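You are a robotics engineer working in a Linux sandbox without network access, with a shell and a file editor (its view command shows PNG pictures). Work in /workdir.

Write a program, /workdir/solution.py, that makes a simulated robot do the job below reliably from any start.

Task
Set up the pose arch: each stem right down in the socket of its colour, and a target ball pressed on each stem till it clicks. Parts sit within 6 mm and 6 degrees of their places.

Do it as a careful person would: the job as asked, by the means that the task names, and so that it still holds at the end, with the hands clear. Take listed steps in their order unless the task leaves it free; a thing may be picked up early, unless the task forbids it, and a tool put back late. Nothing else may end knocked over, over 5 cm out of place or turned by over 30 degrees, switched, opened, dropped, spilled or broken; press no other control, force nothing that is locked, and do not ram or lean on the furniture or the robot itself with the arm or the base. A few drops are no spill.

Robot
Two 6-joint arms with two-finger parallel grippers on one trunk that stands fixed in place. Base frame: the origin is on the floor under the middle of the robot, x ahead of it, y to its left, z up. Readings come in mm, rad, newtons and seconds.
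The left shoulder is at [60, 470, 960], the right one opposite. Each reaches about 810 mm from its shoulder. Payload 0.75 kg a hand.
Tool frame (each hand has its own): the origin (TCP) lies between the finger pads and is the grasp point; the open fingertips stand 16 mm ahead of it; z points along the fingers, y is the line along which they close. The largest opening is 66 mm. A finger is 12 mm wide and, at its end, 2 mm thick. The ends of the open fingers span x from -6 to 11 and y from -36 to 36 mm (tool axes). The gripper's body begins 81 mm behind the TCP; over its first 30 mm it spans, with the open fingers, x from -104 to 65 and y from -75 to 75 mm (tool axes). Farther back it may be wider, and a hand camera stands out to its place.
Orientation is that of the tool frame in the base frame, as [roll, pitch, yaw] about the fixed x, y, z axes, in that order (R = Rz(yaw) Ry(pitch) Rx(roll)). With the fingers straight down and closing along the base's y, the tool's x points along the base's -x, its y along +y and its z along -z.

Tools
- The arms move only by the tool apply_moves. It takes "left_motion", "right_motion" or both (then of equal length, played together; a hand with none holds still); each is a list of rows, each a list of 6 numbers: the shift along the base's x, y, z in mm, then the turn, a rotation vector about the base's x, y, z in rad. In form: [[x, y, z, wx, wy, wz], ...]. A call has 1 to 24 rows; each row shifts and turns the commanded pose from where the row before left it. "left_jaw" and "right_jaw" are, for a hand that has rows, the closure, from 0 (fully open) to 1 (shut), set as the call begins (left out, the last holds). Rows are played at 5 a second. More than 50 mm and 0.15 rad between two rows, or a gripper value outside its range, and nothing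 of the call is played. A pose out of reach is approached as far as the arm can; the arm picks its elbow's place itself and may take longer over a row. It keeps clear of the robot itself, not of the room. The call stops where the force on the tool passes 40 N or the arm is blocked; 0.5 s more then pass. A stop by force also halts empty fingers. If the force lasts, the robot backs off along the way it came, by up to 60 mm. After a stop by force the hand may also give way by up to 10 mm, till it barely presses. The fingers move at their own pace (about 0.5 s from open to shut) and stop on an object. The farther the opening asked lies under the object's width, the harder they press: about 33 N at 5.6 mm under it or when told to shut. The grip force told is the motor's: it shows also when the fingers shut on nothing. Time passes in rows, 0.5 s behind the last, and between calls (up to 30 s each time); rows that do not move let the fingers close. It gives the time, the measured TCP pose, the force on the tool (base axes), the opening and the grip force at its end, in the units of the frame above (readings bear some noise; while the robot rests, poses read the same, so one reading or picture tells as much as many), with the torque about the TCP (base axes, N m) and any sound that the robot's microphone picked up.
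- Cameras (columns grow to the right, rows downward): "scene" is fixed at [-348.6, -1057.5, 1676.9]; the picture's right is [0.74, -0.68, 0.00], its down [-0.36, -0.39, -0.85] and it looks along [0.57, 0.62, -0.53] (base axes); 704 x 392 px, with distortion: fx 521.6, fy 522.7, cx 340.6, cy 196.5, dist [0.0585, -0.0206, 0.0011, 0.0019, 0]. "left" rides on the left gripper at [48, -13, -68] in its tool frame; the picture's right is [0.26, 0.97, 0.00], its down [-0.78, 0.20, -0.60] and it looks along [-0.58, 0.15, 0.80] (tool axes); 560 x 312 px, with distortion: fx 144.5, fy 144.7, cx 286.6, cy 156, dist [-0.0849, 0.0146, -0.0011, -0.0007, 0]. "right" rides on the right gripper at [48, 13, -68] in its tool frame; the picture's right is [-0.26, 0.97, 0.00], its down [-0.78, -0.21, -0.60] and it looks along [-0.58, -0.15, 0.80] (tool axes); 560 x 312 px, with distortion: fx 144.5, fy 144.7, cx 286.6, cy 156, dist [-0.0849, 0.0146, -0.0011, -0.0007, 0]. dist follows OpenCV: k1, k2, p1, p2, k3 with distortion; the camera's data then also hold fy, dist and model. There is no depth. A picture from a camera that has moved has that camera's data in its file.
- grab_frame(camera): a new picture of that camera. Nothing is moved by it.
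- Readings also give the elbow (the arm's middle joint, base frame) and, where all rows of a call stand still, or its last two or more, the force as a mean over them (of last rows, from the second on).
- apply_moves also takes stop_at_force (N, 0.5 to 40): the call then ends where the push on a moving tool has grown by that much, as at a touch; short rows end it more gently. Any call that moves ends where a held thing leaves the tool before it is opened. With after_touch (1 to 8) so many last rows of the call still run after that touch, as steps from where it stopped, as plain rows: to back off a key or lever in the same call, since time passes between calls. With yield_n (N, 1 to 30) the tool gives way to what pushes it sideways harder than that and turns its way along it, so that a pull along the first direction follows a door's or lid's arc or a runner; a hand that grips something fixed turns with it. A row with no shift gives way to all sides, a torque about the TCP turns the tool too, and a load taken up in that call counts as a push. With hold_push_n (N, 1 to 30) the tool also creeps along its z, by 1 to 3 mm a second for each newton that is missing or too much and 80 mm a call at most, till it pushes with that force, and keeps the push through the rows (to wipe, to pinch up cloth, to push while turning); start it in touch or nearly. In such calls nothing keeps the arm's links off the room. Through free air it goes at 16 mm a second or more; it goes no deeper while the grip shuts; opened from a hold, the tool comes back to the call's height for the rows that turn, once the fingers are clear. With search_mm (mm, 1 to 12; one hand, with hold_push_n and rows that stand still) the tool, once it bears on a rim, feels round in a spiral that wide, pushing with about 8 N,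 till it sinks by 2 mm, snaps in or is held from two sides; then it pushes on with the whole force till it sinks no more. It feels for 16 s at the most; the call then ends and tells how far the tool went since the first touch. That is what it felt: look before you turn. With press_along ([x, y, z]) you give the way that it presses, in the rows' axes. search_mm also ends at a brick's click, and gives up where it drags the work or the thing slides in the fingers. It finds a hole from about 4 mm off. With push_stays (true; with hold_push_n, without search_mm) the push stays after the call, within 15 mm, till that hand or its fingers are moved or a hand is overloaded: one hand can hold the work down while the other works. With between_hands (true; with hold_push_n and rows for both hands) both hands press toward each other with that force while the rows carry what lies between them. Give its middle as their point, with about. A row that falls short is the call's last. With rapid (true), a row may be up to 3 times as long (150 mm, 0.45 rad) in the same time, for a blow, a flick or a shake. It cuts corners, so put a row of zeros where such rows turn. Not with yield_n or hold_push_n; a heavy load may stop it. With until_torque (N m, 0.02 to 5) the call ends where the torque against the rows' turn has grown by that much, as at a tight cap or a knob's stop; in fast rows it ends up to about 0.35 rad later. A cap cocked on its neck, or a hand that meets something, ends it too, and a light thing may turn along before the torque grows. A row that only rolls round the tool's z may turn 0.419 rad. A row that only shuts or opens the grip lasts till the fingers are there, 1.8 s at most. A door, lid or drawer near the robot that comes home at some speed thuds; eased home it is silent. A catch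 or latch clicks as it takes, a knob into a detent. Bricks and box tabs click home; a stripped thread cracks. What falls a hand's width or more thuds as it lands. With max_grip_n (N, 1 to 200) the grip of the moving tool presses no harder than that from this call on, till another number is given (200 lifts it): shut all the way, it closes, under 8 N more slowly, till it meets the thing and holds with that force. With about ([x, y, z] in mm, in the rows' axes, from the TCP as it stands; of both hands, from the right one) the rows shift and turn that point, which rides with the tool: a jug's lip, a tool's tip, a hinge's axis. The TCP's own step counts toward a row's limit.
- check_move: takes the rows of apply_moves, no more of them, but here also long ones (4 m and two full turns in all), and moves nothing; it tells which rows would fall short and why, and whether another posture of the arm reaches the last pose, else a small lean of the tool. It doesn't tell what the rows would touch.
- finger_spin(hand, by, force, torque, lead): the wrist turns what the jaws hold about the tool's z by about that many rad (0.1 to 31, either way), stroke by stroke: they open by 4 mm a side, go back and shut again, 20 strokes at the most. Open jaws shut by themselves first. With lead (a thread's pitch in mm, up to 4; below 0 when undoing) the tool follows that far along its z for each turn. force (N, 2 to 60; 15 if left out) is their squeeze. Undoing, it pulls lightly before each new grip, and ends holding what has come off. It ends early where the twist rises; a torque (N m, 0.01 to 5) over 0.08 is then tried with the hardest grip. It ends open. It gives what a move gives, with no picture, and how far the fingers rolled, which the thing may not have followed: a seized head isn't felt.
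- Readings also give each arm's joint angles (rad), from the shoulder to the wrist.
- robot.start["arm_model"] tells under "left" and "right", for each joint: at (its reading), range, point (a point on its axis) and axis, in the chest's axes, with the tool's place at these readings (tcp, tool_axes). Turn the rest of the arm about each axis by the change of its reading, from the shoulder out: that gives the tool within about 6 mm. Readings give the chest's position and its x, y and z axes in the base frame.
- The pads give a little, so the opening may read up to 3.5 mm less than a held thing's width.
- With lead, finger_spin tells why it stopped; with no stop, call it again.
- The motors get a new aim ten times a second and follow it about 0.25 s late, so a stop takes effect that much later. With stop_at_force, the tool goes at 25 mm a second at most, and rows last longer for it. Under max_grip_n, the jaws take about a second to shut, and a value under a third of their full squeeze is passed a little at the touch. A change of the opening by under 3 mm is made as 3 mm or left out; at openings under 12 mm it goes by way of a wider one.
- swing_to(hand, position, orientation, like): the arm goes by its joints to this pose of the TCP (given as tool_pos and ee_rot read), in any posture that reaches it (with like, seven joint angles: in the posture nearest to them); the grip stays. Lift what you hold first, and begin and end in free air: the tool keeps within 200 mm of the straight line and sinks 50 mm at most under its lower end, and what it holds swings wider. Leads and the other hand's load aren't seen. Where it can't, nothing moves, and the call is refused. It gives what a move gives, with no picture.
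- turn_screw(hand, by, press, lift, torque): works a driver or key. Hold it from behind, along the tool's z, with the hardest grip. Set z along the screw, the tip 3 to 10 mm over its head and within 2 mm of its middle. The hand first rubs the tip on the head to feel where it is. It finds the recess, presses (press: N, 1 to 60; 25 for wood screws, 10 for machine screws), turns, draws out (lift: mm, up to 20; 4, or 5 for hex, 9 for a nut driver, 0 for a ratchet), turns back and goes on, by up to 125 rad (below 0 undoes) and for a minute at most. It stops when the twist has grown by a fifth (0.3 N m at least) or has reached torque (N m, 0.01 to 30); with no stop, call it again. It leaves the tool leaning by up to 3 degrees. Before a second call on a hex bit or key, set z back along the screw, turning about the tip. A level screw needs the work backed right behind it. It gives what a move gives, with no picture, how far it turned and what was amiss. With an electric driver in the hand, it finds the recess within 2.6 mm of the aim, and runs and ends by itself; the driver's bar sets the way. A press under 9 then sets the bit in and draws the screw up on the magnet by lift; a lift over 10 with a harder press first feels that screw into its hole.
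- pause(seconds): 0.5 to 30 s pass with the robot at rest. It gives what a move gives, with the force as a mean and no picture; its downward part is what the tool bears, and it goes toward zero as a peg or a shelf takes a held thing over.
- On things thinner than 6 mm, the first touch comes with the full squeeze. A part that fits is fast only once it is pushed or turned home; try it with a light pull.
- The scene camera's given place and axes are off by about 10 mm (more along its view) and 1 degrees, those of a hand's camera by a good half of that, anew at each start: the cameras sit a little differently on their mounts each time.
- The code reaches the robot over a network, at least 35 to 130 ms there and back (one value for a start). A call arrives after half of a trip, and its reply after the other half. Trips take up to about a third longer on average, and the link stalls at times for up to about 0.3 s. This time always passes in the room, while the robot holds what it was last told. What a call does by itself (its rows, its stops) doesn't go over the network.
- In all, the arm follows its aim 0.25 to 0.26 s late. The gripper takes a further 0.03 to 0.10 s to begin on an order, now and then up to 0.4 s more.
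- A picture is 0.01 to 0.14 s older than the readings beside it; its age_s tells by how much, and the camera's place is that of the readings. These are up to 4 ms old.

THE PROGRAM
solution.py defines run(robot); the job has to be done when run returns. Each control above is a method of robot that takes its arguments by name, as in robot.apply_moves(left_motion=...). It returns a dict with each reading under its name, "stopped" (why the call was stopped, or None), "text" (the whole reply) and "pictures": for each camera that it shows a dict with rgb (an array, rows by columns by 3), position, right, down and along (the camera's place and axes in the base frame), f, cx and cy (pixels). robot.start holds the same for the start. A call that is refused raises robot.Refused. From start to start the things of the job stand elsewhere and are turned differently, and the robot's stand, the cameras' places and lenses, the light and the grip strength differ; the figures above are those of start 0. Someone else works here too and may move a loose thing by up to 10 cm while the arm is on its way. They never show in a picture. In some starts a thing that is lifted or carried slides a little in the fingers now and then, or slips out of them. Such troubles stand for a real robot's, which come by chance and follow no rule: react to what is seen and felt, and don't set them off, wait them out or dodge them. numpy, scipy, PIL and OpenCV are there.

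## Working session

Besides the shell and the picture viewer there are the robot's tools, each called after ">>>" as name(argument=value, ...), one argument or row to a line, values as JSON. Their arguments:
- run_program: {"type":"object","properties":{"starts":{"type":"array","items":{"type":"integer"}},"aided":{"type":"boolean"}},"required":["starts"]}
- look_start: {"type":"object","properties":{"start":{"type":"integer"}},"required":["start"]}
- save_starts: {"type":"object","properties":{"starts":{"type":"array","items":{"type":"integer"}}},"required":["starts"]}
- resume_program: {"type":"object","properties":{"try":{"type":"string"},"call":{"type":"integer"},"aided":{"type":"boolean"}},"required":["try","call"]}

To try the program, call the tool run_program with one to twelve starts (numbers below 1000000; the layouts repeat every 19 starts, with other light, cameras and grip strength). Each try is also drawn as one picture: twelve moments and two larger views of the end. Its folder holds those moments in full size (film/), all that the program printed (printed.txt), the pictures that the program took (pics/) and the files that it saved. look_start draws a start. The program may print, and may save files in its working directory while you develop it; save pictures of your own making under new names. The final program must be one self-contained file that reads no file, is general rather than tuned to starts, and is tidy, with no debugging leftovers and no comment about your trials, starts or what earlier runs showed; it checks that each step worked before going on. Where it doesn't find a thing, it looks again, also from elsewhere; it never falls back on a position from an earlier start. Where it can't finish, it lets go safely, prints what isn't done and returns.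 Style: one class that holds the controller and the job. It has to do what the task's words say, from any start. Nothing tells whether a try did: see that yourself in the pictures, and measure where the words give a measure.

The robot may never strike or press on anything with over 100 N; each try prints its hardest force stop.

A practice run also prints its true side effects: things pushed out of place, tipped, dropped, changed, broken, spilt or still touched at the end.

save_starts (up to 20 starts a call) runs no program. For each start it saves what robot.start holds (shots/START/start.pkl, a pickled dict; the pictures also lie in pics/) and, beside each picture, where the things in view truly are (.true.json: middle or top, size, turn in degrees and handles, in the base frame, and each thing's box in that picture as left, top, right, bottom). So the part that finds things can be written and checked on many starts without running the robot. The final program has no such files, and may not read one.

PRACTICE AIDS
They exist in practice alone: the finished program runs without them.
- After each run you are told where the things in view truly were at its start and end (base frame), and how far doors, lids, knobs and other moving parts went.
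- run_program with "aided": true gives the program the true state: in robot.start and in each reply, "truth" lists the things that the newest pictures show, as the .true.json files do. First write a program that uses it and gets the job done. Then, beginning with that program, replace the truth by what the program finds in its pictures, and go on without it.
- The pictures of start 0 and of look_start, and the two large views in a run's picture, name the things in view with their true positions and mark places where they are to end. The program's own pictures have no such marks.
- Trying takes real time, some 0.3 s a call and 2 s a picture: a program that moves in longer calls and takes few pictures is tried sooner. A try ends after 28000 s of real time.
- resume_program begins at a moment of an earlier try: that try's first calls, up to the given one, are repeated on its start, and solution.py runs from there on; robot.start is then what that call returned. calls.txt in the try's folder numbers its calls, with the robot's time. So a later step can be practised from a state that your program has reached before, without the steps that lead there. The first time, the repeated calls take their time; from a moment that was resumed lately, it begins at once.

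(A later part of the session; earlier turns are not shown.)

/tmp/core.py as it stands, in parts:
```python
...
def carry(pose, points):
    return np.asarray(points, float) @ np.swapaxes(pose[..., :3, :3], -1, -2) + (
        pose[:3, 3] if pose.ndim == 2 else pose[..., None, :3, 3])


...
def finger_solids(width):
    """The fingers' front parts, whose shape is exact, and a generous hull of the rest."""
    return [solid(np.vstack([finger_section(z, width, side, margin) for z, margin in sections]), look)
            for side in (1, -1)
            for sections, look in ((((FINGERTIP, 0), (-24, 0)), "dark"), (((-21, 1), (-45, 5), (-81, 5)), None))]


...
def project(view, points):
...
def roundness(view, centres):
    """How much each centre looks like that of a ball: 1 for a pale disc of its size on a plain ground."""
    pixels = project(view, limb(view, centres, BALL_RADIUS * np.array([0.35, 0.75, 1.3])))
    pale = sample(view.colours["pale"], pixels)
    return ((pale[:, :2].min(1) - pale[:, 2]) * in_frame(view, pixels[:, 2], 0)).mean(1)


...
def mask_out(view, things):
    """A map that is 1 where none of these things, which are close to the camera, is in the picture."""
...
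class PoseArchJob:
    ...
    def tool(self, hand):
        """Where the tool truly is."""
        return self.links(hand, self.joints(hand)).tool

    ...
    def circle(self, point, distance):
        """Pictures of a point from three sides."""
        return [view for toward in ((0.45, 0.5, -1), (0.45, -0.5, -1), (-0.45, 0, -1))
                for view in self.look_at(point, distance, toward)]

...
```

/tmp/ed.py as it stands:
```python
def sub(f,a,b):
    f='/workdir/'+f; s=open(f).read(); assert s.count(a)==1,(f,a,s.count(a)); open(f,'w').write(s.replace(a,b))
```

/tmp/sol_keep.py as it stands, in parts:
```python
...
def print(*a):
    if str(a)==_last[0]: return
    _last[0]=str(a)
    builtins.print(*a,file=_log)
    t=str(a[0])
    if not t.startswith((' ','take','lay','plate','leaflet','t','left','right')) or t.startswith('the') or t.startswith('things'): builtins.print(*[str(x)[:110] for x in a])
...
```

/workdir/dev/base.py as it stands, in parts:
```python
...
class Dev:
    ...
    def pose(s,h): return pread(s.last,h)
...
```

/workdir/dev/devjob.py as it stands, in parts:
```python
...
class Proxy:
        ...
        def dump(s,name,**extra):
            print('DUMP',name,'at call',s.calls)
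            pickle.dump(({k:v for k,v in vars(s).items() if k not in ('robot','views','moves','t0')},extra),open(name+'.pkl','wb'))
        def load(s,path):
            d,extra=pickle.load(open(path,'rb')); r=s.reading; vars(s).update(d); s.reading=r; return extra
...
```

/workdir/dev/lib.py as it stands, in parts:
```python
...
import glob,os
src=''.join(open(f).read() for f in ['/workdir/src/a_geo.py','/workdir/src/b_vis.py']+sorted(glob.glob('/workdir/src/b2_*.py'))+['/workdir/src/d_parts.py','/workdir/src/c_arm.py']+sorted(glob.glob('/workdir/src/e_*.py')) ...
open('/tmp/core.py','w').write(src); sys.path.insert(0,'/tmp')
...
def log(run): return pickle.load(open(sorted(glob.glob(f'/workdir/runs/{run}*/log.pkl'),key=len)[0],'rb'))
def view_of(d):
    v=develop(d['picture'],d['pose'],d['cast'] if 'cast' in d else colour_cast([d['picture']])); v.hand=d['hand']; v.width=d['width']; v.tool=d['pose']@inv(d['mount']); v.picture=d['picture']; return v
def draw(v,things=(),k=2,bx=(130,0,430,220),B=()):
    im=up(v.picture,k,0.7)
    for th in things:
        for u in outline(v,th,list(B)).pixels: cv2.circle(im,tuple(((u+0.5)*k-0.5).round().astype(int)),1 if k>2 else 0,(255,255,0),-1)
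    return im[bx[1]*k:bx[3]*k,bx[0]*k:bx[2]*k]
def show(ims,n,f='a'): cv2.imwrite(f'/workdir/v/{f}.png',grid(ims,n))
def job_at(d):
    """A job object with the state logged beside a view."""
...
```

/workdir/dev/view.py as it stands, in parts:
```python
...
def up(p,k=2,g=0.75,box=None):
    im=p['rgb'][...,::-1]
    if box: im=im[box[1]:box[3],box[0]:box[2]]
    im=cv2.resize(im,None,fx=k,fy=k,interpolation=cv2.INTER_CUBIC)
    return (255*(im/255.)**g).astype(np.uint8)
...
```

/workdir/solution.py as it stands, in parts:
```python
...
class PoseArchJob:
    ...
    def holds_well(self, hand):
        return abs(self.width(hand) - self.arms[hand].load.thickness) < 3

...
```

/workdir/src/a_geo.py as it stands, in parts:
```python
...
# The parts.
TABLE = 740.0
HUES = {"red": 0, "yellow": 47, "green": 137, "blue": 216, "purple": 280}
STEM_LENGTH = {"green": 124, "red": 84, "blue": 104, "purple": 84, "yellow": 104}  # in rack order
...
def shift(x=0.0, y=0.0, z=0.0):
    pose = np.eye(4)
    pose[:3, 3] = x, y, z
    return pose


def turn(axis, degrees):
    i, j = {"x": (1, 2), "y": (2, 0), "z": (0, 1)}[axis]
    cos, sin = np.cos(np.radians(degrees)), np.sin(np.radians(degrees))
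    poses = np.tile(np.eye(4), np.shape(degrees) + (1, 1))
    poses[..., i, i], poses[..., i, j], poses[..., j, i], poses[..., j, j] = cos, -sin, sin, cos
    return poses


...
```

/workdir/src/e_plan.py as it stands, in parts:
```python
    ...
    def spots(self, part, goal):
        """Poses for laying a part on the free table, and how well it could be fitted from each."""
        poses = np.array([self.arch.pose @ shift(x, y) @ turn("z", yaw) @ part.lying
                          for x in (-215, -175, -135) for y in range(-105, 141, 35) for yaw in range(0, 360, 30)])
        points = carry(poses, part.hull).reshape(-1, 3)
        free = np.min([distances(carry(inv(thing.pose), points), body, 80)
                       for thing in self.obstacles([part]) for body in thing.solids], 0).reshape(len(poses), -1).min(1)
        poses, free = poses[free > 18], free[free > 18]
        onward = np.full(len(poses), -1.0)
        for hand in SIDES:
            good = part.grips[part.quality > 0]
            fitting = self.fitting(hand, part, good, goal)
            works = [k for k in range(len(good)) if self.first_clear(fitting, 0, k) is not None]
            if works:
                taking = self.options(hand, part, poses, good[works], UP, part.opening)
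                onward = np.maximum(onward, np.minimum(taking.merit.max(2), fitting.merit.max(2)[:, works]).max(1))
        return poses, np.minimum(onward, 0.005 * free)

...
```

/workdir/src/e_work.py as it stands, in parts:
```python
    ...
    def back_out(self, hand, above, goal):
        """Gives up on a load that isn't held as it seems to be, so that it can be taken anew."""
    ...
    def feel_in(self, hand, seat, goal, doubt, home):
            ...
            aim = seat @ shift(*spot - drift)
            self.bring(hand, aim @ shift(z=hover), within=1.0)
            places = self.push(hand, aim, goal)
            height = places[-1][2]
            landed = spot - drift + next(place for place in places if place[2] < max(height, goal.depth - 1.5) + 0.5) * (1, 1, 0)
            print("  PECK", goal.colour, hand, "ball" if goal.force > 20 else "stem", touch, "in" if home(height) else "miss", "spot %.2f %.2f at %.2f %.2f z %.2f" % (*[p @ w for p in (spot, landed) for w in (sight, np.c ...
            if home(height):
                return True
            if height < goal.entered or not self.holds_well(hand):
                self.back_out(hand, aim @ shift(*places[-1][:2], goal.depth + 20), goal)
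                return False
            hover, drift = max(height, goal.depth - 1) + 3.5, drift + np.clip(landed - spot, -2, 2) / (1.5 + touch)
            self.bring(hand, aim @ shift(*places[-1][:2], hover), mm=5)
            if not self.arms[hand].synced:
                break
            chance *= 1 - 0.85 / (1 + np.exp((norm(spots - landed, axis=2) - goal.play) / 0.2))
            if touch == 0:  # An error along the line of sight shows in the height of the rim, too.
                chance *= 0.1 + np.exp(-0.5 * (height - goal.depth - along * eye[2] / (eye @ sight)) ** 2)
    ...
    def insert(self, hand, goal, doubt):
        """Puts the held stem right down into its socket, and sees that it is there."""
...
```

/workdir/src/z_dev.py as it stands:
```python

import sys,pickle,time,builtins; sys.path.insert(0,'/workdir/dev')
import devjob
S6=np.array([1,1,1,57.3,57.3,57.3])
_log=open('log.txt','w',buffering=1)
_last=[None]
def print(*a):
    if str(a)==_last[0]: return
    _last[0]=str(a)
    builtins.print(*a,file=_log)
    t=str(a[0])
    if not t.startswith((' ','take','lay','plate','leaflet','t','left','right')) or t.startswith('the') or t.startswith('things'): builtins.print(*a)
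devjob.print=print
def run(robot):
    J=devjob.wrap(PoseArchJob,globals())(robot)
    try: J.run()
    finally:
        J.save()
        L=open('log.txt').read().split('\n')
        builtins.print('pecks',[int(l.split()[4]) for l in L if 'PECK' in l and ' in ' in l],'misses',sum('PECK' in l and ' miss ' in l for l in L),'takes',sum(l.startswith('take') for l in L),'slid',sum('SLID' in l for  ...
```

```bash
cd /workdir; python3 - <<'E'
import json,glob
f=sorted(glob.glob('shots/*/pics/*scene*.true.json'))[:1] or sorted(glob.glob('shots/*/*.true.json'))[:1]
d=json.load(open(f[0])); print(f)
for t in (d if isinstance(d,list) else d.get('things',d)): print(str(t)[:170])
E
grep -h "^lay" runs/03[1-6]*/log.txt | python3 -c "
import sys,collections
c=collections.Counter()
for l in sys.stdin:
    t=l.replace('[',' ').replace(']',' ').split(); k=t.index('left') if 'left' in t else t.index('right'); c[(t[k-1],round(float(t[k+1])))]+=1
print(sorted(c.items()))"
```

```text
['shots/0/pics/000_scene.true.json']
{'name': 'red stem', 'centre': [420.0, 225.0, 788.0], 'size': [12.0, 12.0, 84.0], 'yaw': -90.0, 'tilt': 0, 'foot_top_z': [746.0, 830.0], 'box': [241, 178, 247, 197]}
{'name': 'yellow stem', 'centre': [420.0, 360.0, 798.0], 'size': [12.0, 12.0, 104.0], 'yaw': -90.0, 'tilt': 0, 'foot_top_z': [746.0, 850.0], 'box': [218, 158, 226, 180]}
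{'name': 'green stem', 'centre': [420.0, 180.0, 808.0], 'size': [12.0, 12.0, 124.0], 'yaw': -90.0, 'tilt': 0, 'foot_top_z': [746.0, 870.0], 'box': [248, 172, 256, 202]}
{'name': 'blue stem', 'centre': [420.0, 270.0, 798.0], 'size': [12.0, 12.0, 104.0], 'yaw': -90.0, 'tilt': 0, 'foot_top_z': [746.0, 850.0], 'box': [233, 167, 240, 191]}
{'name': 'purple stem', 'centre': [420.0, 315.0, 788.0], 'size': [12.0, 12.0, 84.0], 'yaw': -90.0, 'tilt': 0, 'foot_top_z': [746.0, 830.0], 'box': [226, 167, 233, 186]}
{'name': 'target ball', 'centre': [426.0, -65.0, 753.0], 'size': [28.0, 28.0, 38.0], 'yaw': 165.0, 'tilt': 75, 'foot_top_z': [734.0, 771.0], 'box': [295, 231, 308, 242]}
{'name': 'target ball', 'centre': [525.0, -237.0, 752.0], 'size': [28.0, 28.0, 38.0], 'yaw': -175.0, 'tilt': 75, 'foot_top_z': [730.0, 775.0], 'box': [361, 244, 371, 257]
{'name': 'target ball', 'centre': [536.0, -266.0, 753.0], 'size': [28.0, 28.0, 38.0], 'yaw': 131.0, 'tilt': 75, 'foot_top_z': [732.0, 773.0], 'box': [371, 247, 381, 260]}
{'name': 'target ball', 'centre': [595.0, -309.0, 753.0], 'size': [28.0, 28.0, 38.0], 'yaw': 128.0, 'tilt': 75, 'foot_top_z': [734.0, 771.0], 'box': [395, 247, 408, 257]}
{'name': 'target ball', 'centre': [612.0, -478.0, 753.0], 'size': [28.0, 28.0, 38.0], 'yaw': 84.0, 'tilt': 75, 'foot_top_z': [734.0, 771.0], 'box': [446, 274, 460, 285]}
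[(('ball', -221), 1), (('ball', -219), 1), (('ball', -218), 21), (('ball', -215), 4), (('ball', -211), 1), (('ball', -209), 22), (('ball', -208), 5), (('ball', -142), 1), (('ball', -141), 2), (('ball', -138), 2), (('ball', -135), 1), (('stem', -237), 1), (('stem', -215), 56), (('stem', -175), 655), (('stem', -135), 8)]
```

View /workdir/start0/pics/000_scene.png

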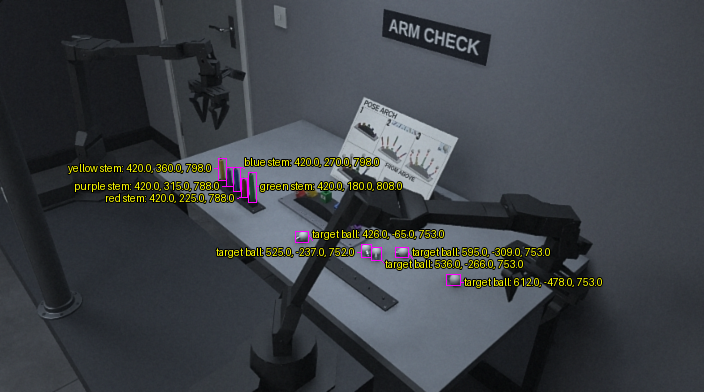

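```bash
cd /workdir; grep -c "^lay" runs/03[1-6]*/log.txt | sort -t: -k2 -n | tail -4; python3 - <<'E'
import json,numpy as np,cv2
d=json.load(open('start0/pics/000_scene.json')); print(list(d))
R=np.c_[d['right'],d['down'],d['along']]; p=np.array(d['position'])
K=np.array([[d['f'],0,d['cx']],[0,d['fy'],d['cy']],[0,0,1]])
for px in ((172,164),(300,272),(438,390),(300,121),(560,290)):
    u=cv2.undistortPoints(np.array([[px]],float),K,np.array(d['dist']))[0,0]; r=R@np.r_[u,1]; print(px,(p+r*(740-p[2])/r[2]).round())
E
```

```text
runs/033_start389/log.txt:6
runs/033_start392/log.txt:12
runs/036_start582/log.txt:20
runs/033_start383/log.txt:633
['position', 'right', 'down', 'along', 'f', 'cx', 'cy', 'fy', 'dist', 'model', 'age_s']
(172, 164) [343. 623. 740.]
(300, 272) [ 310. -174.  740.]
(438, 390) [ 289. -664.  740.]
(300, 121) [936. 606. 740.]
(560, 290) [ 766. -683.  740.]
```

```bash
cd /workdir; cat > /tmp/r28.py <<'E'
import sys; sys.path.insert(0,'/workdir/dev')
from lib import *
ims=[]
for run in ('036_start574','035_start2001','035_start2003'):
    V,M=log(run)
    best=None
    for d in V[8:]:
        if d['arch'] is None: continue
        v=view_of(d); P=project(v,carry(d['arch'],np.array([(-250,y,0) for y in (-100,0,100)]))); 
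        loc=carry(inv(v.pose),carry(d['arch'],np.array([(-250,0,0)])))[0]
        s=norm(P[1]-(280,90))+1000*(loc[2]<50)
        if best is None or s<best[0]: best=(s,d,v)
    _,d,v=best; im=up(v.picture,1,0.7)
    for x,c in ((-240,(0,255,0)),(-260,(0,255,255)),(-280,(0,0,255))):
        for u in project(v,carry(d['arch'],np.array([(x,y,0) for y in range(-200,201,20)]))): cv2.circle(im,tuple(u.round().astype(int)),1,c,-1)
    ims.append(im)
show(ims,2)
E
python3 /tmp/r28.py; grep -A2 "^lay" runs/033_start383/log.txt | sed -n 100,108p | cut -c1-140
```

```text
the left arm has no clear way
lay yellow stem left [-175.     70.     12.4    90.01  155.9    -0.  ] 220
the left arm has no clear way
lay yellow stem left [-175.     70.     12.4    90.01  155.9    -0.  ] 220
the left arm has no clear way
lay yellow stem left [-175.     70.     12.4    90.01  155.9    -0.  ] 220
the left arm has no clear way
lay yellow stem left [-175.     70.     12.4    90.01  155.9    -0.  ] 220
the left arm has no clear way
```

View /workdir/v/a.png

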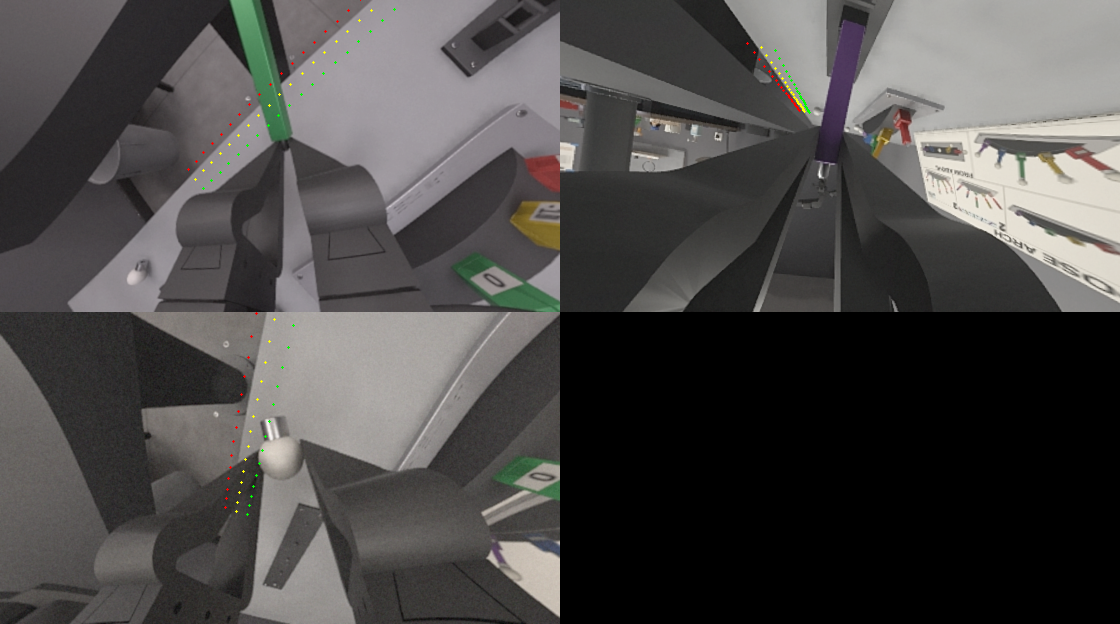

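```bash
cd /workdir; cat > /tmp/e2.py <<'E'
import sys; sys.path.insert(0,'/tmp')
from ed import sub
sub('src/e_plan.py','''        poses = np.array([self.arch.pose @ shift(x, y) @ turn("z", yaw) @ part.lying
                          for x in (-215, -175, -135) for y in range(-105, 141, 35) for yaw in range(0, 360, 30)])
''','''        poses = np.array([shift(x, y) @ turn("z", yaw) @ part.lying
                          for x in (-215, -175, -135) for y in range(-105, 141, 35) for yaw in range(0, 360, 30)])
        poses = self.arch.pose @ poses[carry(poses, part.hull)[..., 0].min(1) > 15 - TABLE_FRONT]
''')
sub('src/a_geo.py','TABLE = 740.0\n','TABLE, TABLE_FRONT = 740.0, 270.0  # its height, and how far it reaches in front of the arch\n')
sub('src/e_work.py','if height < goal.entered or not self.holds_well(hand):\n                self.back_out(hand, aim @ shift(*places[-1][:2], goal.depth + 20), goal)',
 'if not (goal.entered < height < goal.depth + 8 and self.holds_well(hand)):\n                self.back_out(hand, aim @ shift(*places[-1][:2], max(height, goal.depth) + 20), goal)')
E
python3 /tmp/e2.py; ./mk.sh z_dev.py; python3 -m pyflakes solution.py 2>/dev/null | head; cat dev/devjob.py | head -60
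```

```text
import pickle,time,numpy as np
np.set_printoptions(precision=2,suppress=True,linewidth=200)
class Proxy:
    def __init__(s,r,j): s.r=r; s.j=j; s.start=r.start; s.Refused=r.Refused
    def __getattr__(s,n):
        f=getattr(s.r,n)
        def g(**k):
            s.j.calls+=1; o=f(**k); s.j.truth=o.get('truth') or s.j.truth
            extra=[l for l in o['text'].split('\n') if not l.startswith(('time','left','right','chest','taken','stops so far'))]
            if extra: print('   #%d text:'%s.j.calls,' | '.join(extra)[:250])
            return o
        return g
def wrap(C,G):
    class D(C):
        def __init__(s,robot,resume=False):
            s.calls=0; s.truth=robot.start.get('truth'); s.views=[]; s.moves=[]; s.t0=time.time()
            if resume: s.robot=Proxy(robot,s); s.reading=robot.start
            else: super().__init__(Proxy(robot,s))
        def look(s,hand):
            v=super().look(hand); a=s.arms[hand]
            s.views.append(dict(call=s.calls,cast=a.cast,picture=v.picture,pose=v.pose,hand=hand,joints=v.joints,width=v.width,truth=s.truth,mount=s.mount(hand),offsets=a.offsets.copy(),grip=a.grip,load=a.load and a.load.name,arch=s.arch.pose,rack=s.rack.pose,table=s.table,
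                things=[(t.name,t.state,t.pose) for t in [*s.stems.values(),*s.balls]],bias={h:x.bias.copy() for h,x in s.arms.items()},arms={h:dict(vars(x),load=None,bias=x.bias.copy()) for h,x in s.arms.items()},plate=s.plate.pose,leaflet=s.leaflet.pose,crowned={c for c,x in s.stems.items() if x.crowned},by=[f.function for f in __import__('inspect').stack()[1:4]]))
            return v
        def play(s,hand,aims,**o):
            q0=s.joints(hand)
            try: super().play(hand,aims,**o)
            finally:
                q=s.joints(hand); s.moves.append((s.calls,hand,q0,q,G['nearest_posture'](hand,s.arms[hand].aim,q),np.r_[s.reading[hand+'_contact_force'],s.reading[hand+'_wrist_torque']],s.width(hand),__import__('inspect').stack()[2].function))
        def report(s):
            print('t',s.reading['time'],'real',round(time.time()-s.t0),'calls',s.calls,'table',round(s.table,1),'arch',G['to_step'](s.arch.pose)*[1,1,1,57,57,57],'rack-arch',G['to_step'](np.linalg.inv(s.arch.pose)@s.rack.pose)*[1,1,1,57,57,57])
            for h,a in s.arms.items():
                E=np.array([x.weights@G['to_step'](np.linalg.inv(s.links(h,x.joints).tool@s.mount(h))@x.fixture.pose@np.linalg.inv(x.seen)) for x in s.sightings if x.hand==h])
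                print(h,'off',np.degrees(a.offsets),'mount',s.mount(h)[:3,3],a.mount_step*[1,1,1,57,57,57],'n',len(E),'chi',np.sqrt((E**2).mean(1)).round(1)[-12:],'bias',1000*a.bias.ravel().round(4))
        def dump(s,name,**extra):
            print('DUMP',name,'at call',s.calls)
            pickle.dump(({k:v for k,v in vars(s).items() if k not in ('robot','views','moves','t0')},extra),open(name+'.pkl','wb'))
        def load(s,path):
            d,extra=pickle.load(open(path,'rb')); r=s.reading; vars(s).update(d); s.reading=r; return extra
        def save(s): pickle.dump((s.views,s.moves),open('log.pkl','wb'))
    return D

def resume(C,G,robot,run,call):
    import glob
    V,M=pickle.load(open(f'/workdir/runs/{run}/log.pkl','rb')); d=[v for v in V if v['call']==call][0]
    class R: pass
    r=R(); r.start=pickle.load(open(sorted(glob.glob('/workdir/shots/*/start.pkl'))[0],'rb')); r.Refused=robot.Refused
    J=wrap(C,G)(r); J.robot.r=robot; J.calls=call
    J.table=d['table']; J.arch.pose=d['arch']; J.rack.pose=d['rack']; shift=G['shift']
    J.plate.pose=d.get('plate',d['arch']@shift(-140,-280)); J.leaflet.pose=d.get('leaflet',d['arch']@shift(160,-50))
    for c in d.get('crowned',()): J.stems[c]=G['new_stem'](c,True)
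    for h,a in J.arms.items():
        e=[v for v in V if v['call']<=call and v['hand']==h][-1]
        a.offsets,a.mount,a.cast,a.grip,a.synced=e['offsets'],e['mount'],e['cast'],e['grip'],True
        a.aim=G['links'](h,[m for m in M if m[0]<=call and m[1]==h][-1][4]).tool
        if 'arms' in d: vars(a).update(d['arms'][h])
    for n,s,p in d['things']:
        if n=='ball': b=G['new_ball'](np.zeros(3)); J.balls.append(b)
        else: b=J.stems[n.split()[0]]
        b.pose,b.state=p,s
        if s=='held': J.arms[d['hand']].load=b
```

>>> run_program(
  starts=[3002,3003,3004,3005,3006,3007,3008,3009,3010,3011,3012,3013],
)

```text
start 3002: the program ran to its end; ended at 1073 s after 827 calls; force stops 0; side effects: none; picture: runs/037_start3002/film.png
truly, at the start (base frame, mm): red stem middle [420.0, 225.0, 788.0], turned -90.0 degrees; yellow stem middle [420.0, 360.0, 798.0], turned -90.0 degrees; green stem middle [420.0, 180.0, 808.0], turned -90.0 degrees; blue stem middle [420.0, 270.0, 798.0], turned -90.0 degrees; purple stem middle [420.0, 315.0, 788.0], turned -90.0 degrees; target ball middle [425.0, -65.0, 753.0], turned 165.0 degrees; target ball middle [524.0, -237.0, 752.0], turned -175.0 degrees; target ball middle [536.0, -266.0, 753.0], turned 131.0 degrees; target ball middle [595.0, -310.0, 753.0], turned 128.0 degrees; target ball middle [612.0, -479.0, 753.0], turned 84.0 degrees
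truly, at the end (base frame, mm): red stem middle [560.0, 131.0, 799.0], turned 90.0 degrees; yellow stem middle [542.0, 62.0, 842.0], turned -91.0 degrees; green stem middle [560.0, -20.0, 868.0], turned -90.0 degrees; blue stem middle [542.0, -102.0, 842.0], turned -6.0 degrees; purple stem middle [560.0, -171.0, 799.0], turned 0.0 degrees; target ball middle [560.0, -20.0, 940.0], turned 178.0 degrees; target ball middle [521.0, -122.0, 897.0], turned 114.0 degrees; target ball middle [521.0, 82.0, 897.0], turned 93.0 degrees; target ball middle [561.0, 163.0, 840.0], turned 177.0 degrees
The pose arch is set up.
pecks [0, 0, 0, 1, 1, 6, 2, 4, 1, 4] misses 19 takes 13 slid 2

start 3003: the program ran to its end; ended at 998 s after 732 calls; force stops 0; side effects: none; picture: runs/037_start3003/film.png
truly, at the start (base frame, mm): red stem middle [370.0, 125.0, 788.0], turned -90.0 degrees; yellow stem middle [370.0, 260.0, 798.0], turned -90.0 degrees; green stem middle [370.0, 80.0, 808.0], turned -90.0 degrees; blue stem middle [370.0, 170.0, 798.0], turned -90.0 degrees; purple stem middle [370.0, 215.0, 788.0], turned -90.0 degrees; target ball middle [393.0, -146.0, 753.0], turned -114.0 degrees; target ball middle [418.0, -273.0, 753.0], turned 33.0 degrees; target ball middle [500.0, -433.0, 753.0], turned 110.0 degrees; target ball middle [435.0, -415.0, 753.0], turned -36.0 degrees; target ball middle [304.0, -364.0, 753.0], turned 152.0 degrees
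truly, at the end (base frame, mm): red stem middle [510.0, 31.0, 799.0], turned -90.0 degrees; yellow stem middle [492.0, -38.0, 842.0], turned -90.0 degrees; green stem middle [510.0, -120.0, 868.0], turned -90.0 degrees; blue stem middle [492.0, -202.0, 842.0], turned 174.0 degrees; purple stem middle [510.0, -271.0, 799.0], turned -90.0 degrees; target ball middle [510.0, -120.0, 940.0], turned -177.0 degrees; target ball middle [471.0, -222.0, 897.0], turned -80.0 degrees; target ball middle [510.0, -303.0, 840.0], turned -175.0 degrees; target ball middle [511.0, 63.0, 840.0], turned -173.0 degrees; target ball middle [471.0, -18.0, 897.0], turned -145.0 degrees
The pose arch is set up.
pecks [0, 0, 0, 0, 0, 0, 6, 7, 3, 0] misses 16 takes 11 slid 6

start 3004: the program ran to its end; ended at 1023 s after 771 calls; force stops 0; side effects: none; picture: runs/037_start3004/film.png
truly, at the start (base frame, mm): red stem middle [370.0, 225.0, 788.0], turned -90.0 degrees; yellow stem middle [370.0, 360.0, 798.0], turned -90.0 degrees; green stem middle [370.0, 180.0, 808.0], turned -90.0 degrees; blue stem middle [370.0, 270.0, 798.0], turned -90.0 degrees; purple stem middle [370.0, 315.0, 788.0], turned -90.0 degrees; target ball middle [335.0, -82.0, 753.0], turned 10.0 degrees; target ball middle [461.0, -233.0, 753.0], turned 73.0 degrees; target ball middle [302.0, -233.0, 753.0], turned -94.0 degrees; target ball middle [553.0, -303.0, 753.0], turned 116.0 degrees; target ball middle [278.0, -406.0, 753.0], turned 114.0 degrees
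truly, at the end (base frame, mm): red stem middle [510.0, 131.0, 799.0], turned 90.0 degrees; yellow stem middle [492.0, 62.0, 842.0], turned -91.0 degrees; green stem middle [510.0, -20.0, 868.0], turned -90.0 degrees; blue stem middle [492.0, -102.0, 842.0], turned -6.0 degrees; purple stem middle [510.0, -171.0, 799.0], turned 0.0 degrees; target ball middle [510.0, -20.0, 940.0], turned 176.0 degrees; target ball middle [471.0, -122.0, 897.0], turned 131.0 degrees; target ball middle [471.0, 82.0, 897.0], turned -144.0 degrees; target ball middle [510.0, -203.0, 840.0], turned 176.0 degrees; target ball middle [511.0, 163.0, 840.0], turned 173.0 degrees
the blue stem lies otherwise than planned for
The pose arch is set up.
pecks [0, 0, 0, 0, 0, 0, 0, 0, 5, 0] misses 6 takes 15 slid 5

start 3005: the program ran to its end; ended at 1136 s after 841 calls; force stops 0; side effects: none; picture: runs/037_start3005/film.png
truly, at the start (base frame, mm): red stem middle [320.0, 225.0, 788.0], turned -90.0 degrees; yellow stem middle [320.0, 360.0, 798.0], turned -90.0 degrees; green stem middle [320.0, 180.0, 808.0], turned -90.0 degrees; blue stem middle [320.0, 270.0, 798.0], turned -90.0 degrees; purple stem middle [320.0, 315.0, 788.0], turned -90.0 degrees; target ball middle [349.0, -50.0, 753.0], turned 39.0 degrees; target ball middle [267.0, -123.0, 753.0], turned 82.0 degrees; target ball middle [300.0, -291.0, 759.0], turned -66.0 degrees; target ball middle [476.0, -306.0, 753.0], turned 151.0 degrees; target ball middle [357.0, -373.0, 753.0], turned 99.0 degrees
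truly, at the end (base frame, mm): red stem middle [460.0, 131.0, 799.0], turned 90.0 degrees; yellow stem middle [442.0, 62.0, 842.0], turned -90.0 degrees; green stem middle [460.0, -20.0, 868.0], turned 0.0 degrees; blue stem middle [442.0, -102.0, 842.0], turned 174.0 degrees; purple stem middle [460.0, -171.0, 799.0], turned -90.0 degrees; target ball middle [460.0, -20.0, 940.0], turned -104.0 degrees; target ball middle [421.0, -122.0, 897.0], turned 135.0 degrees; target ball middle [421.0, 82.0, 897.0], turned -147.0 degrees; target ball middle [459.0, -203.0, 840.0], turned 179.0 degrees; target ball middle [460.0, 163.0, 840.0], turned -149.0 degrees
the ball lies otherwise than planned for
the ball lies otherwise than planned for
The pose arch is set up.
pecks [0, 0, 0, 0, 0, 7, 0, 1, 2, 2] misses 24 takes 15 slid 3

start 3006: the program ran to its end; ended at 4898 s after 4280 calls; force stops 0; side effects: none; picture: runs/037_start3006/film.png
truly, at the start (base frame, mm): red stem middle [420.0, 175.0, 788.0], turned -90.0 degrees; yellow stem middle [420.0, 310.0, 798.0], turned -90.0 degrees; green stem middle [420.0, 130.0, 808.0], turned -90.0 degrees; blue stem middle [420.0, 220.0, 798.0], turned -90.0 degrees; purple stem middle [420.0, 265.0, 788.0], turned -90.0 degrees; target ball middle [365.0, -269.0, 753.0], turned -115.0 degrees; target ball middle [539.0, -318.0, 753.0], turned 12.0 degrees; target ball middle [472.0, -383.0, 752.0], turned -32.0 degrees; target ball middle [513.0, -398.0, 753.0], turned 136.0 degrees; target ball middle [349.0, -485.0, 753.0], turned 126.0 degrees
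truly, at the end (base frame, mm): red stem middle [560.0, 81.0, 799.0], turned 90.0 degrees; yellow stem middle [542.0, 12.0, 842.0], turned -90.0 degrees; green stem middle [560.0, -70.0, 868.0], turned -90.0 degrees; blue stem middle [542.0, -152.0, 842.0], turned -6.0 degrees; purple stem middle [560.0, -221.0, 799.0], turned 0.0 degrees; target ball middle [365.0, -269.0, 753.0], turned -115.0 degrees; target ball middle [560.0, -70.0, 940.0], turned -94.0 degrees; target ball middle [472.0, -383.0, 752.0], turned -32.0 degrees; target ball middle [561.0, -253.0, 840.0], turned 172.0 degrees; target ball middle [349.0, -485.0, 753.0], turned 126.0 degrees
aren't where they were
things near the ball aren't where they were
things near the ball aren't where they were
things near the ball aren't where they were
things near the ball aren't where they were
things near the ball aren't where they were
things near the ball aren't where they were
things near the ball aren't where they were
things near the ball aren't where they were
things near the ball aren't where they were
things near the ball aren't where they were
things near the ball aren't where they were
things near the ball aren't where they were
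things near the ball aren't where they were
things near the ball aren't where they were
things near the ball aren't where they were
things near the ball aren't where they were
things near the ball aren't where they were
things near the ball aren't where they were
things near the ball aren't where they were
things near the ball aren't where they were
things near the ball aren't where they were
things near the ball aren't where they were
things near the ball aren't where they were
things near the ball aren't where they were
things near the ball aren't where they were
things near the ball aren't where they were
things near the ball aren't where they were
things near the ball aren't where they were
things near the ball aren't where they were
things near the ball aren't where they were
things near the ball aren't where they were
things near the ball aren't where they were
things near the ball aren't where they were
things near the ball aren't where they were
things near the ball aren't where they were
things near the ball aren't where they were
things near the ball aren't where they were
things near the ball aren't where they were
things near the ball aren't where they were
things near the ball aren't where they were
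things near the ball aren't where they were
things near the ball aren't where they were
things near the ball aren't where they were
things near the ball aren't where they were
things near the ball aren't where they were
things near the ball aren't where they were
things near the ball aren't where they were
things near the ball aren't where they were
things near the ball aren't where they were
things near the ball aren't where they were
things near the ball aren't where they were
things near the ball aren't where they were
things near the ball aren't where they were
Not done: the red stem has no ball; the blue stem has no ball; the yellow stem has no ball
pecks [0, 0, 0, 1, 0, 0, 0] misses 1 takes 174 slid 1

start 3007: the program ran to its end; ended at 978 s after 729 calls; force stops 0; side effects: none; picture: runs/037_start3007/film.png
truly, at the start (base frame, mm): red stem middle [370.0, 275.0, 788.0], turned -90.0 degrees; yellow stem middle [370.0, 410.0, 798.0], turned -90.0 degrees; green stem middle [370.0, 230.0, 808.0], turned -90.0 degrees; blue stem middle [370.0, 320.0, 798.0], turned -90.0 degrees; purple stem middle [370.0, 365.0, 788.0], turned -90.0 degrees; target ball middle [284.0, -63.0, 753.0], turned 162.0 degrees; target ball middle [450.0, -240.0, 753.0], turned 123.0 degrees; target ball middle [370.0, -250.0, 765.0], turned 90.0 degrees; target ball middle [290.0, -210.0, 753.0], turned 88.0 degrees; target ball middle [262.0, -263.0, 752.0], turned 94.0 degrees
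truly, at the end (base frame, mm): red stem middle [510.0, 181.0, 799.0], turned 90.0 degrees; yellow stem middle [492.0, 112.0, 842.0], turned -91.0 degrees; green stem middle [510.0, 30.0, 868.0], turned -90.0 degrees; blue stem middle [492.0, -52.0, 842.0], turned -6.0 degrees; purple stem middle [510.0, -121.0, 799.0], turned 0.0 degrees; target ball middle [510.0, 30.0, 940.0], turned -170.0 degrees; target ball middle [471.0, -72.0, 897.0], turned 150.0 degrees; target ball middle [471.0, 132.0, 897.0], turned 6.0 degrees; target ball middle [511.0, -153.0, 840.0], turned -166.0 degrees; target ball middle [510.0, 213.0, 840.0], turned -48.0 degrees
The pose arch is set up.
pecks [0, 0, 0, 0, 0, 6, 0, 0, 0, 1] misses 7 takes 13 slid 1

start 3008: the program ran to its end; ended at 951 s after 688 calls; force stops 0; side effects: none; picture: runs/037_start3008/film.png
truly, at the start (base frame, mm): red stem middle [320.0, 225.0, 788.0], turned -90.0 degrees; yellow stem middle [320.0, 360.0, 798.0], turned -90.0 degrees; green stem middle [320.0, 180.0, 808.0], turned -90.0 degrees; blue stem middle [320.0, 270.0, 798.0], turned -90.0 degrees; purple stem middle [320.0, 315.0, 788.0], turned -90.0 degrees; target ball middle [269.0, -113.0, 753.0], turned -95.0 degrees; target ball middle [439.0, -255.0, 753.0], turned -30.0 degrees; target ball middle [475.0, -312.0, 753.0], turned 66.0 degrees; target ball middle [406.0, -391.0, 753.0], turned 154.0 degrees; target ball middle [275.0, -423.0, 753.0], turned 86.0 degrees; leaflet middle [746.0, 84.0, 873.0], turned -95.0 degrees
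truly, at the end (base frame, mm): red stem middle [460.0, 131.0, 799.0], turned 90.0 degrees; yellow stem middle [442.0, 62.0, 842.0], turned 6.0 degrees; green stem middle [460.0, -20.0, 868.0], turned 0.0 degrees; blue stem middle [442.0, -102.0, 842.0], turned -6.0 degrees; purple stem middle [460.0, -171.0, 799.0], turned 0.0 degrees; target ball middle [460.0, -20.0, 940.0], turned -164.0 degrees; target ball middle [421.0, -122.0, 897.0], turned 143.0 degrees; target ball middle [421.0, 82.0, 897.0], turned -140.0 degrees; target ball middle [460.0, -203.0, 840.0], turned -174.0 degrees; target ball middle [460.0, 163.0, 840.0], turned -168.0 degrees
The pose arch is set up.
pecks [0, 0, 0, 0, 0, 0, 0, 0, 0, 1] misses 1 takes 13 slid 0

start 3009: the program ran to its end; ended at 1272 s after 951 calls; force stops 0; side effects: none; picture: runs/037_start3009/film.png
truly, at the start (base frame, mm): red stem middle [370.0, 175.0, 788.0], turned -90.0 degrees; yellow stem middle [370.0, 310.0, 798.0], turned -90.0 degrees; green stem middle [370.0, 130.0, 808.0], turned -90.0 degrees; blue stem middle [370.0, 220.0, 798.0], turned -90.0 degrees; purple stem middle [370.0, 265.0, 788.0], turned -90.0 degrees; target ball middle [282.0, -271.0, 753.0], turned -129.0 degrees; target ball middle [352.0, -294.0, 759.0], turned -69.0 degrees; target ball middle [358.0, -354.0, 759.0], turned 68.0 degrees; target ball middle [481.0, -305.0, 753.0], turned 1.0 degrees; target ball middle [300.0, -422.0, 753.0], turned -41.0 degrees
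truly, at the end (base frame, mm): red stem middle [510.0, 81.0, 799.0], turned 90.0 degrees; yellow stem middle [492.0, 12.0, 842.0], turned 6.0 degrees; green stem middle [510.0, -70.0, 868.0], turned 180.0 degrees; blue stem middle [492.0, -152.0, 842.0], turned -6.0 degrees; purple stem middle [510.0, -221.0, 799.0], turned 0.0 degrees; target ball middle [471.0, 31.0, 897.0], turned -142.0 degrees; target ball middle [471.0, -172.0, 897.0], turned 134.0 degrees; target ball middle [511.0, -253.0, 840.0], turned 177.0 degrees; target ball middle [510.0, -70.0, 940.0], turned -72.0 degrees; target ball middle [511.0, 113.0, 840.0], turned 157.0 degrees
things near the purple stem aren't where they were
The pose arch is set up.
pecks [0, 0, 0, 0, 0, 0, 1, 1, 3, 3, 4] misses 15 takes 16 slid 7

start 3010: the program ran to its end; ended at 996 s after 735 calls; force stops 0; side effects: none; picture: runs/037_start3010/film.png
truly, at the start (base frame, mm): red stem middle [420.0, 275.0, 788.0], turned -90.0 degrees; yellow stem middle [420.0, 410.0, 798.0], turned -90.0 degrees; green stem middle [420.0, 230.0, 808.0], turned -90.0 degrees; blue stem middle [420.0, 320.0, 798.0], turned -90.0 degrees; purple stem middle [420.0, 365.0, 788.0], turned -90.0 degrees; target ball middle [483.0, -212.0, 753.0], turned -44.0 degrees; target ball middle [343.0, -212.0, 753.0], turned -15.0 degrees; target ball middle [384.0, -265.0, 754.0], turned 121.0 degrees; target ball middle [336.0, -358.0, 753.0], turned 175.0 degrees; target ball middle [477.0, -379.0, 753.0], turned -43.0 degrees
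truly, at the end (base frame, mm): red stem middle [560.0, 181.0, 799.0], turned 90.0 degrees; yellow stem middle [542.0, 112.0, 842.0], turned -90.0 degrees; green stem middle [560.0, 30.0, 868.0], turned -90.0 degrees; blue stem middle [542.0, -52.0, 842.0], turned -6.0 degrees; purple stem middle [560.0, -121.0, 799.0], turned 0.0 degrees; target ball middle [560.0, 30.0, 940.0], turned -169.0 degrees; target ball middle [521.0, -72.0, 897.0], turned -93.0 degrees; target ball middle [521.0, 132.0, 897.0], turned -85.0 degrees; target ball middle [561.0, 213.0, 840.0], turned 150.0 degrees; target ball middle [560.0, -153.0, 840.0], turned -19.0 degrees
The pose arch is set up.
pecks [0, 0, 0, 1, 0, 1, 1, 2, 0, 0] misses 5 takes 13 slid 0

start 3011: the program ran to its end; ended at 1120 s after 811 calls; force stops 0; side effects: none; picture: runs/037_start3011/film.png
truly, at the start (base frame, mm): red stem middle [470.0, 325.0, 788.0], turned -90.0 degrees; yellow stem middle [470.0, 460.0, 798.0], turned -90.0 degrees; green stem middle [470.0, 280.0, 808.0], turned -90.0 degrees; blue stem middle [470.0, 370.0, 798.0], turned -90.0 degrees; purple stem middle [470.0, 415.0, 788.0], turned -90.0 degrees; target ball middle [414.0, 65.0, 753.0], turned 44.0 degrees; target ball middle [403.0, -203.0, 753.0], turned 75.0 degrees; target ball middle [592.0, -231.0, 753.0], turned 6.0 degrees; target ball middle [452.0, -262.0, 759.0], turned -14.0 degrees; target ball middle [542.0, -358.0, 753.0], turned -91.0 degrees
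truly, at the end (base frame, mm): red stem middle [610.0, 231.0, 799.0], turned 90.0 degrees; yellow stem middle [592.0, 163.0, 842.0], turned -90.0 degrees; green stem middle [610.0, 80.0, 868.0], turned -90.0 degrees; blue stem middle [592.0, -2.0, 842.0], turned -6.0 degrees; purple stem middle [610.0, -71.0, 799.0], turned 0.0 degrees; target ball middle [610.0, 80.0, 940.0], turned 178.0 degrees; target ball middle [571.0, 182.0, 897.0], turned -157.0 degrees; target ball middle [571.0, -22.0, 897.0], turned -103.0 degrees; target ball middle [611.0, -103.0, 840.0], turned -161.0 degrees; target ball middle [611.0, 263.0, 840.0], turned -179.0 degrees
The pose arch is set up.
pecks [0, 1, 0, 1, 0, 2, 5, 0, 1, 3] misses 13 takes 14 slid 3

start 3012: the program ran to its end; ended at 1166 s after 875 calls; force stops 0; side effects: none; picture: runs/037_start3012/film.png
truly, at the start (base frame, mm): red stem middle [420.0, 275.0, 788.0], turned -90.0 degrees; yellow stem middle [420.0, 410.0, 798.0], turned -90.0 degrees; green stem middle [420.0, 230.0, 808.0], turned -90.0 degrees; blue stem middle [420.0, 320.0, 798.0], turned -90.0 degrees; purple stem middle [420.0, 365.0, 788.0], turned -90.0 degrees; target ball middle [487.0, -103.0, 755.0], turned -130.0 degrees; target ball middle [517.0, -226.0, 752.0], turned -85.0 degrees; target ball middle [525.0, -184.0, 752.0], turned 51.0 degrees; target ball middle [602.0, -338.0, 753.0], turned 124.0 degrees; target ball middle [548.0, -435.0, 753.0], turned 164.0 degrees
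truly, at the end (base frame, mm): red stem middle [560.0, 181.0, 799.0], turned 90.0 degrees; yellow stem middle [542.0, 112.0, 842.0], turned -90.0 degrees; green stem middle [560.0, 30.0, 868.0], turned -90.0 degrees; blue stem middle [542.0, -52.0, 842.0], turned -6.0 degrees; purple stem middle [560.0, -121.0, 799.0], turned 0.0 degrees; target ball middle [560.0, 30.0, 940.0], turned 135.0 degrees; target ball middle [521.0, 132.0, 897.0], turned -108.0 degrees; target ball middle [521.0, -72.0, 897.0], turned 130.0 degrees; target ball middle [561.0, -153.0, 840.0], turned -177.0 degrees; target ball middle [560.0, 213.0, 840.0], turned -177.0 degrees
things near the purple stem aren't where they were
the purple stem lies otherwise than planned for
the purple stem lies otherwise than planned for
the purple stem lies otherwise than planned for
the purple stem lies otherwise than planned for
the right arm stopped in row 5 (right hand): the held thing left the tool; the commanded pose is now the measured one
The pose arch is set up.
pecks [0, 0, 0, 1, 0, 1, 7, 2, 0, 0] misses 11 takes 20 slid 2

start 3013: the program ran to its end; ended at 1023 s after 715 calls; force stops 0; side effects: none; picture: runs/037_start3013/film.png
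truly, at the start (base frame, mm): red stem middle [420.0, 325.0, 788.0], turned -90.0 degrees; yellow stem middle [420.0, 460.0, 798.0], turned -90.0 degrees; green stem middle [420.0, 280.0, 808.0], turned -90.0 degrees; blue stem middle [420.0, 370.0, 798.0], turned -90.0 degrees; purple stem middle [420.0, 415.0, 788.0], turned -90.0 degrees; target ball middle [441.0, -13.0, 753.0], turned -171.0 degrees; target ball middle [339.0, -30.0, 753.0], turned -81.0 degrees; target ball middle [618.0, -208.0, 753.0], turned 131.0 degrees; target ball middle [346.0, -172.0, 753.0], turned 164.0 degrees; target ball middle [534.0, -261.0, 753.0], turned -89.0 degrees
truly, at the end (base frame, mm): red stem middle [560.0, 231.0, 799.0], turned 90.0 degrees; yellow stem middle [542.0, 162.0, 842.0], turned -90.0 degrees; green stem middle [560.0, 80.0, 868.0], turned -180.0 degrees; purple stem middle [560.0, -71.0, 799.0], turned 0.0 degrees; target ball middle [560.0, 80.0, 940.0], turned -171.0 degrees; target ball middle [521.0, -22.0, 897.0], turned -80.0 degrees; target ball middle [561.0, -103.0, 840.0], turned 177.0 degrees; target ball middle [521.0, 182.0, 897.0], turned -135.0 degrees; target ball middle [561.0, 263.0, 840.0], turned -175.0 degrees
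The pose arch is set up.
pecks [0, 0, 0, 0, 0, 0, 0, 0, 2, 2] misses 4 takes 13 slid 1
```

```bash
cd /workdir; f=runs/037_start3006/log.txt; n=$(grep -n "things near" $f | head -1| cut -d: -f1); sed -n "$((n-14)),$((n+26))p" $f | grep -v "push\|#" | cut -c1-150
```

```text
  PECK green right ball 0 in spot -0.49 0.08 at -0.34 -0.65 z 0.60 slope 0.32 446
  lost ball [  2.56   2.05 204.43]
  crowned [26. 30. 24.] [50. 34. 26.] [ 1.54  0.85  0.88  1.02 -0.3  -2.13]
take ball right [   3.      0.      6.5    -0.   -105.01   -0.  ] [0.53 0.47 2.02 0.06 0.67 0.78] 450
  lost ball [-190.38 -199.24   14.96]
things near the ball aren't where they were
  noticed [-189.02 -200.65   17.  ] 0.8408076167106628
  examined [-189.24 -199.82   13.87] tilt 71.0 yaw 163.0 3 45.8
take ball right [   3.      0.      6.5    -0.   -105.01   -0.  ] [ 0.56  0.45  2.06 -0.02  0.59  0.88] 473
  lost ball [-189.24 -199.82   13.87]
things near the ball aren't where they were
  noticed [-189.02 -200.65   17.  ] 0.8324230313301086
  examined [-189.57 -199.81   13.65] tilt 72.0 yaw 162.0 3 48.7
take ball right [   3.      0.      6.5    -0.   -105.01   -0.  ] [0.55 0.45 2.06 0.01 0.6  0.85] 496
  lost ball [-189.57 -199.81   13.65]
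things near the ball aren't where they were
  noticed [-189.02 -200.65   17.  ] 0.8693639636039734
  examined [-189.35 -199.89   14.  ] tilt 71.0 yaw 163.0 3 46.0
take ball right [   3.      0.      6.5    -0.   -105.01   -0.  ] [ 0.56  0.45  2.06 -0.02  0.59  0.88] 519
  lost ball [-189.35 -199.89   14.  ]
things near the ball aren't where they were
  noticed [-189.02 -200.65   17.  ] 0.8578928112983704
  examined [-189.53 -199.58   14.11] tilt 71.0 yaw 163.0 3 47.1
take ball right [   3.      0.      6.5    -0.   -105.01   -0.  ] [ 0.56  0.45  2.05 -0.02  0.61  0.88] 542
  lost ball [-189.53 -199.58   14.11]
things near the ball aren't where they were
  noticed [-189.02 -200.65   17.  ] 0.8579670786857605
  examined [-189.17 -199.88   13.63] tilt 71.0 yaw 164.0 3 48.9
take ball right [   3.      0.      6.5    -0.   -105.01   -0.  ] [ 0.56  0.45  2.06 -0.05  0.6   0.9 ] 565
  lost ball [-189.17 -199.88   13.63]
things near the ball aren't where they were
  noticed [-189.02 -200.65   17.  ] 0.8573455810546875
```

```bash
cd /workdir; cat > /tmp/r29.py <<'E'
import sys; sys.path.insert(0,'/workdir/dev')
from lib import *
import pickle
V,M=log('037_start3006')
W=[d for d in V if 450<d['call']<480]
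pickle.dump(W,open('/tmp/w3006.pkl','wb'))
ims=[];ims2=[]
for d in W:
    if d['by'][0] in('take','look_from_sides') and d['call']<462:
        v=view_of(d); J=job_at(d); b=min([b for b in J.balls],key=lambda b:norm(b.pose[:3,3]-v.tool[:3,3]))
        v.unmasked=mask_out(v,[Record(solids=finger_solids(v.width),pose=v.tool)])
        print(d['call'],d['by'][0],roundness(v,b.pose[None,:3,3]))
        ims.append(draw(v,[b],2)); p=cv2.resize((v.colours['pale']*255).astype(np.uint8),None,fx=2,fy=2)[0:440,260:860]; ims2.append(np.dstack([p]*3))
show(ims+ims2,len(ims))
E
python3 /tmp/r29.py
```

```text
454 take [0.1]
456 look_from_sides [0.25]
458 look_from_sides [0.52]
```

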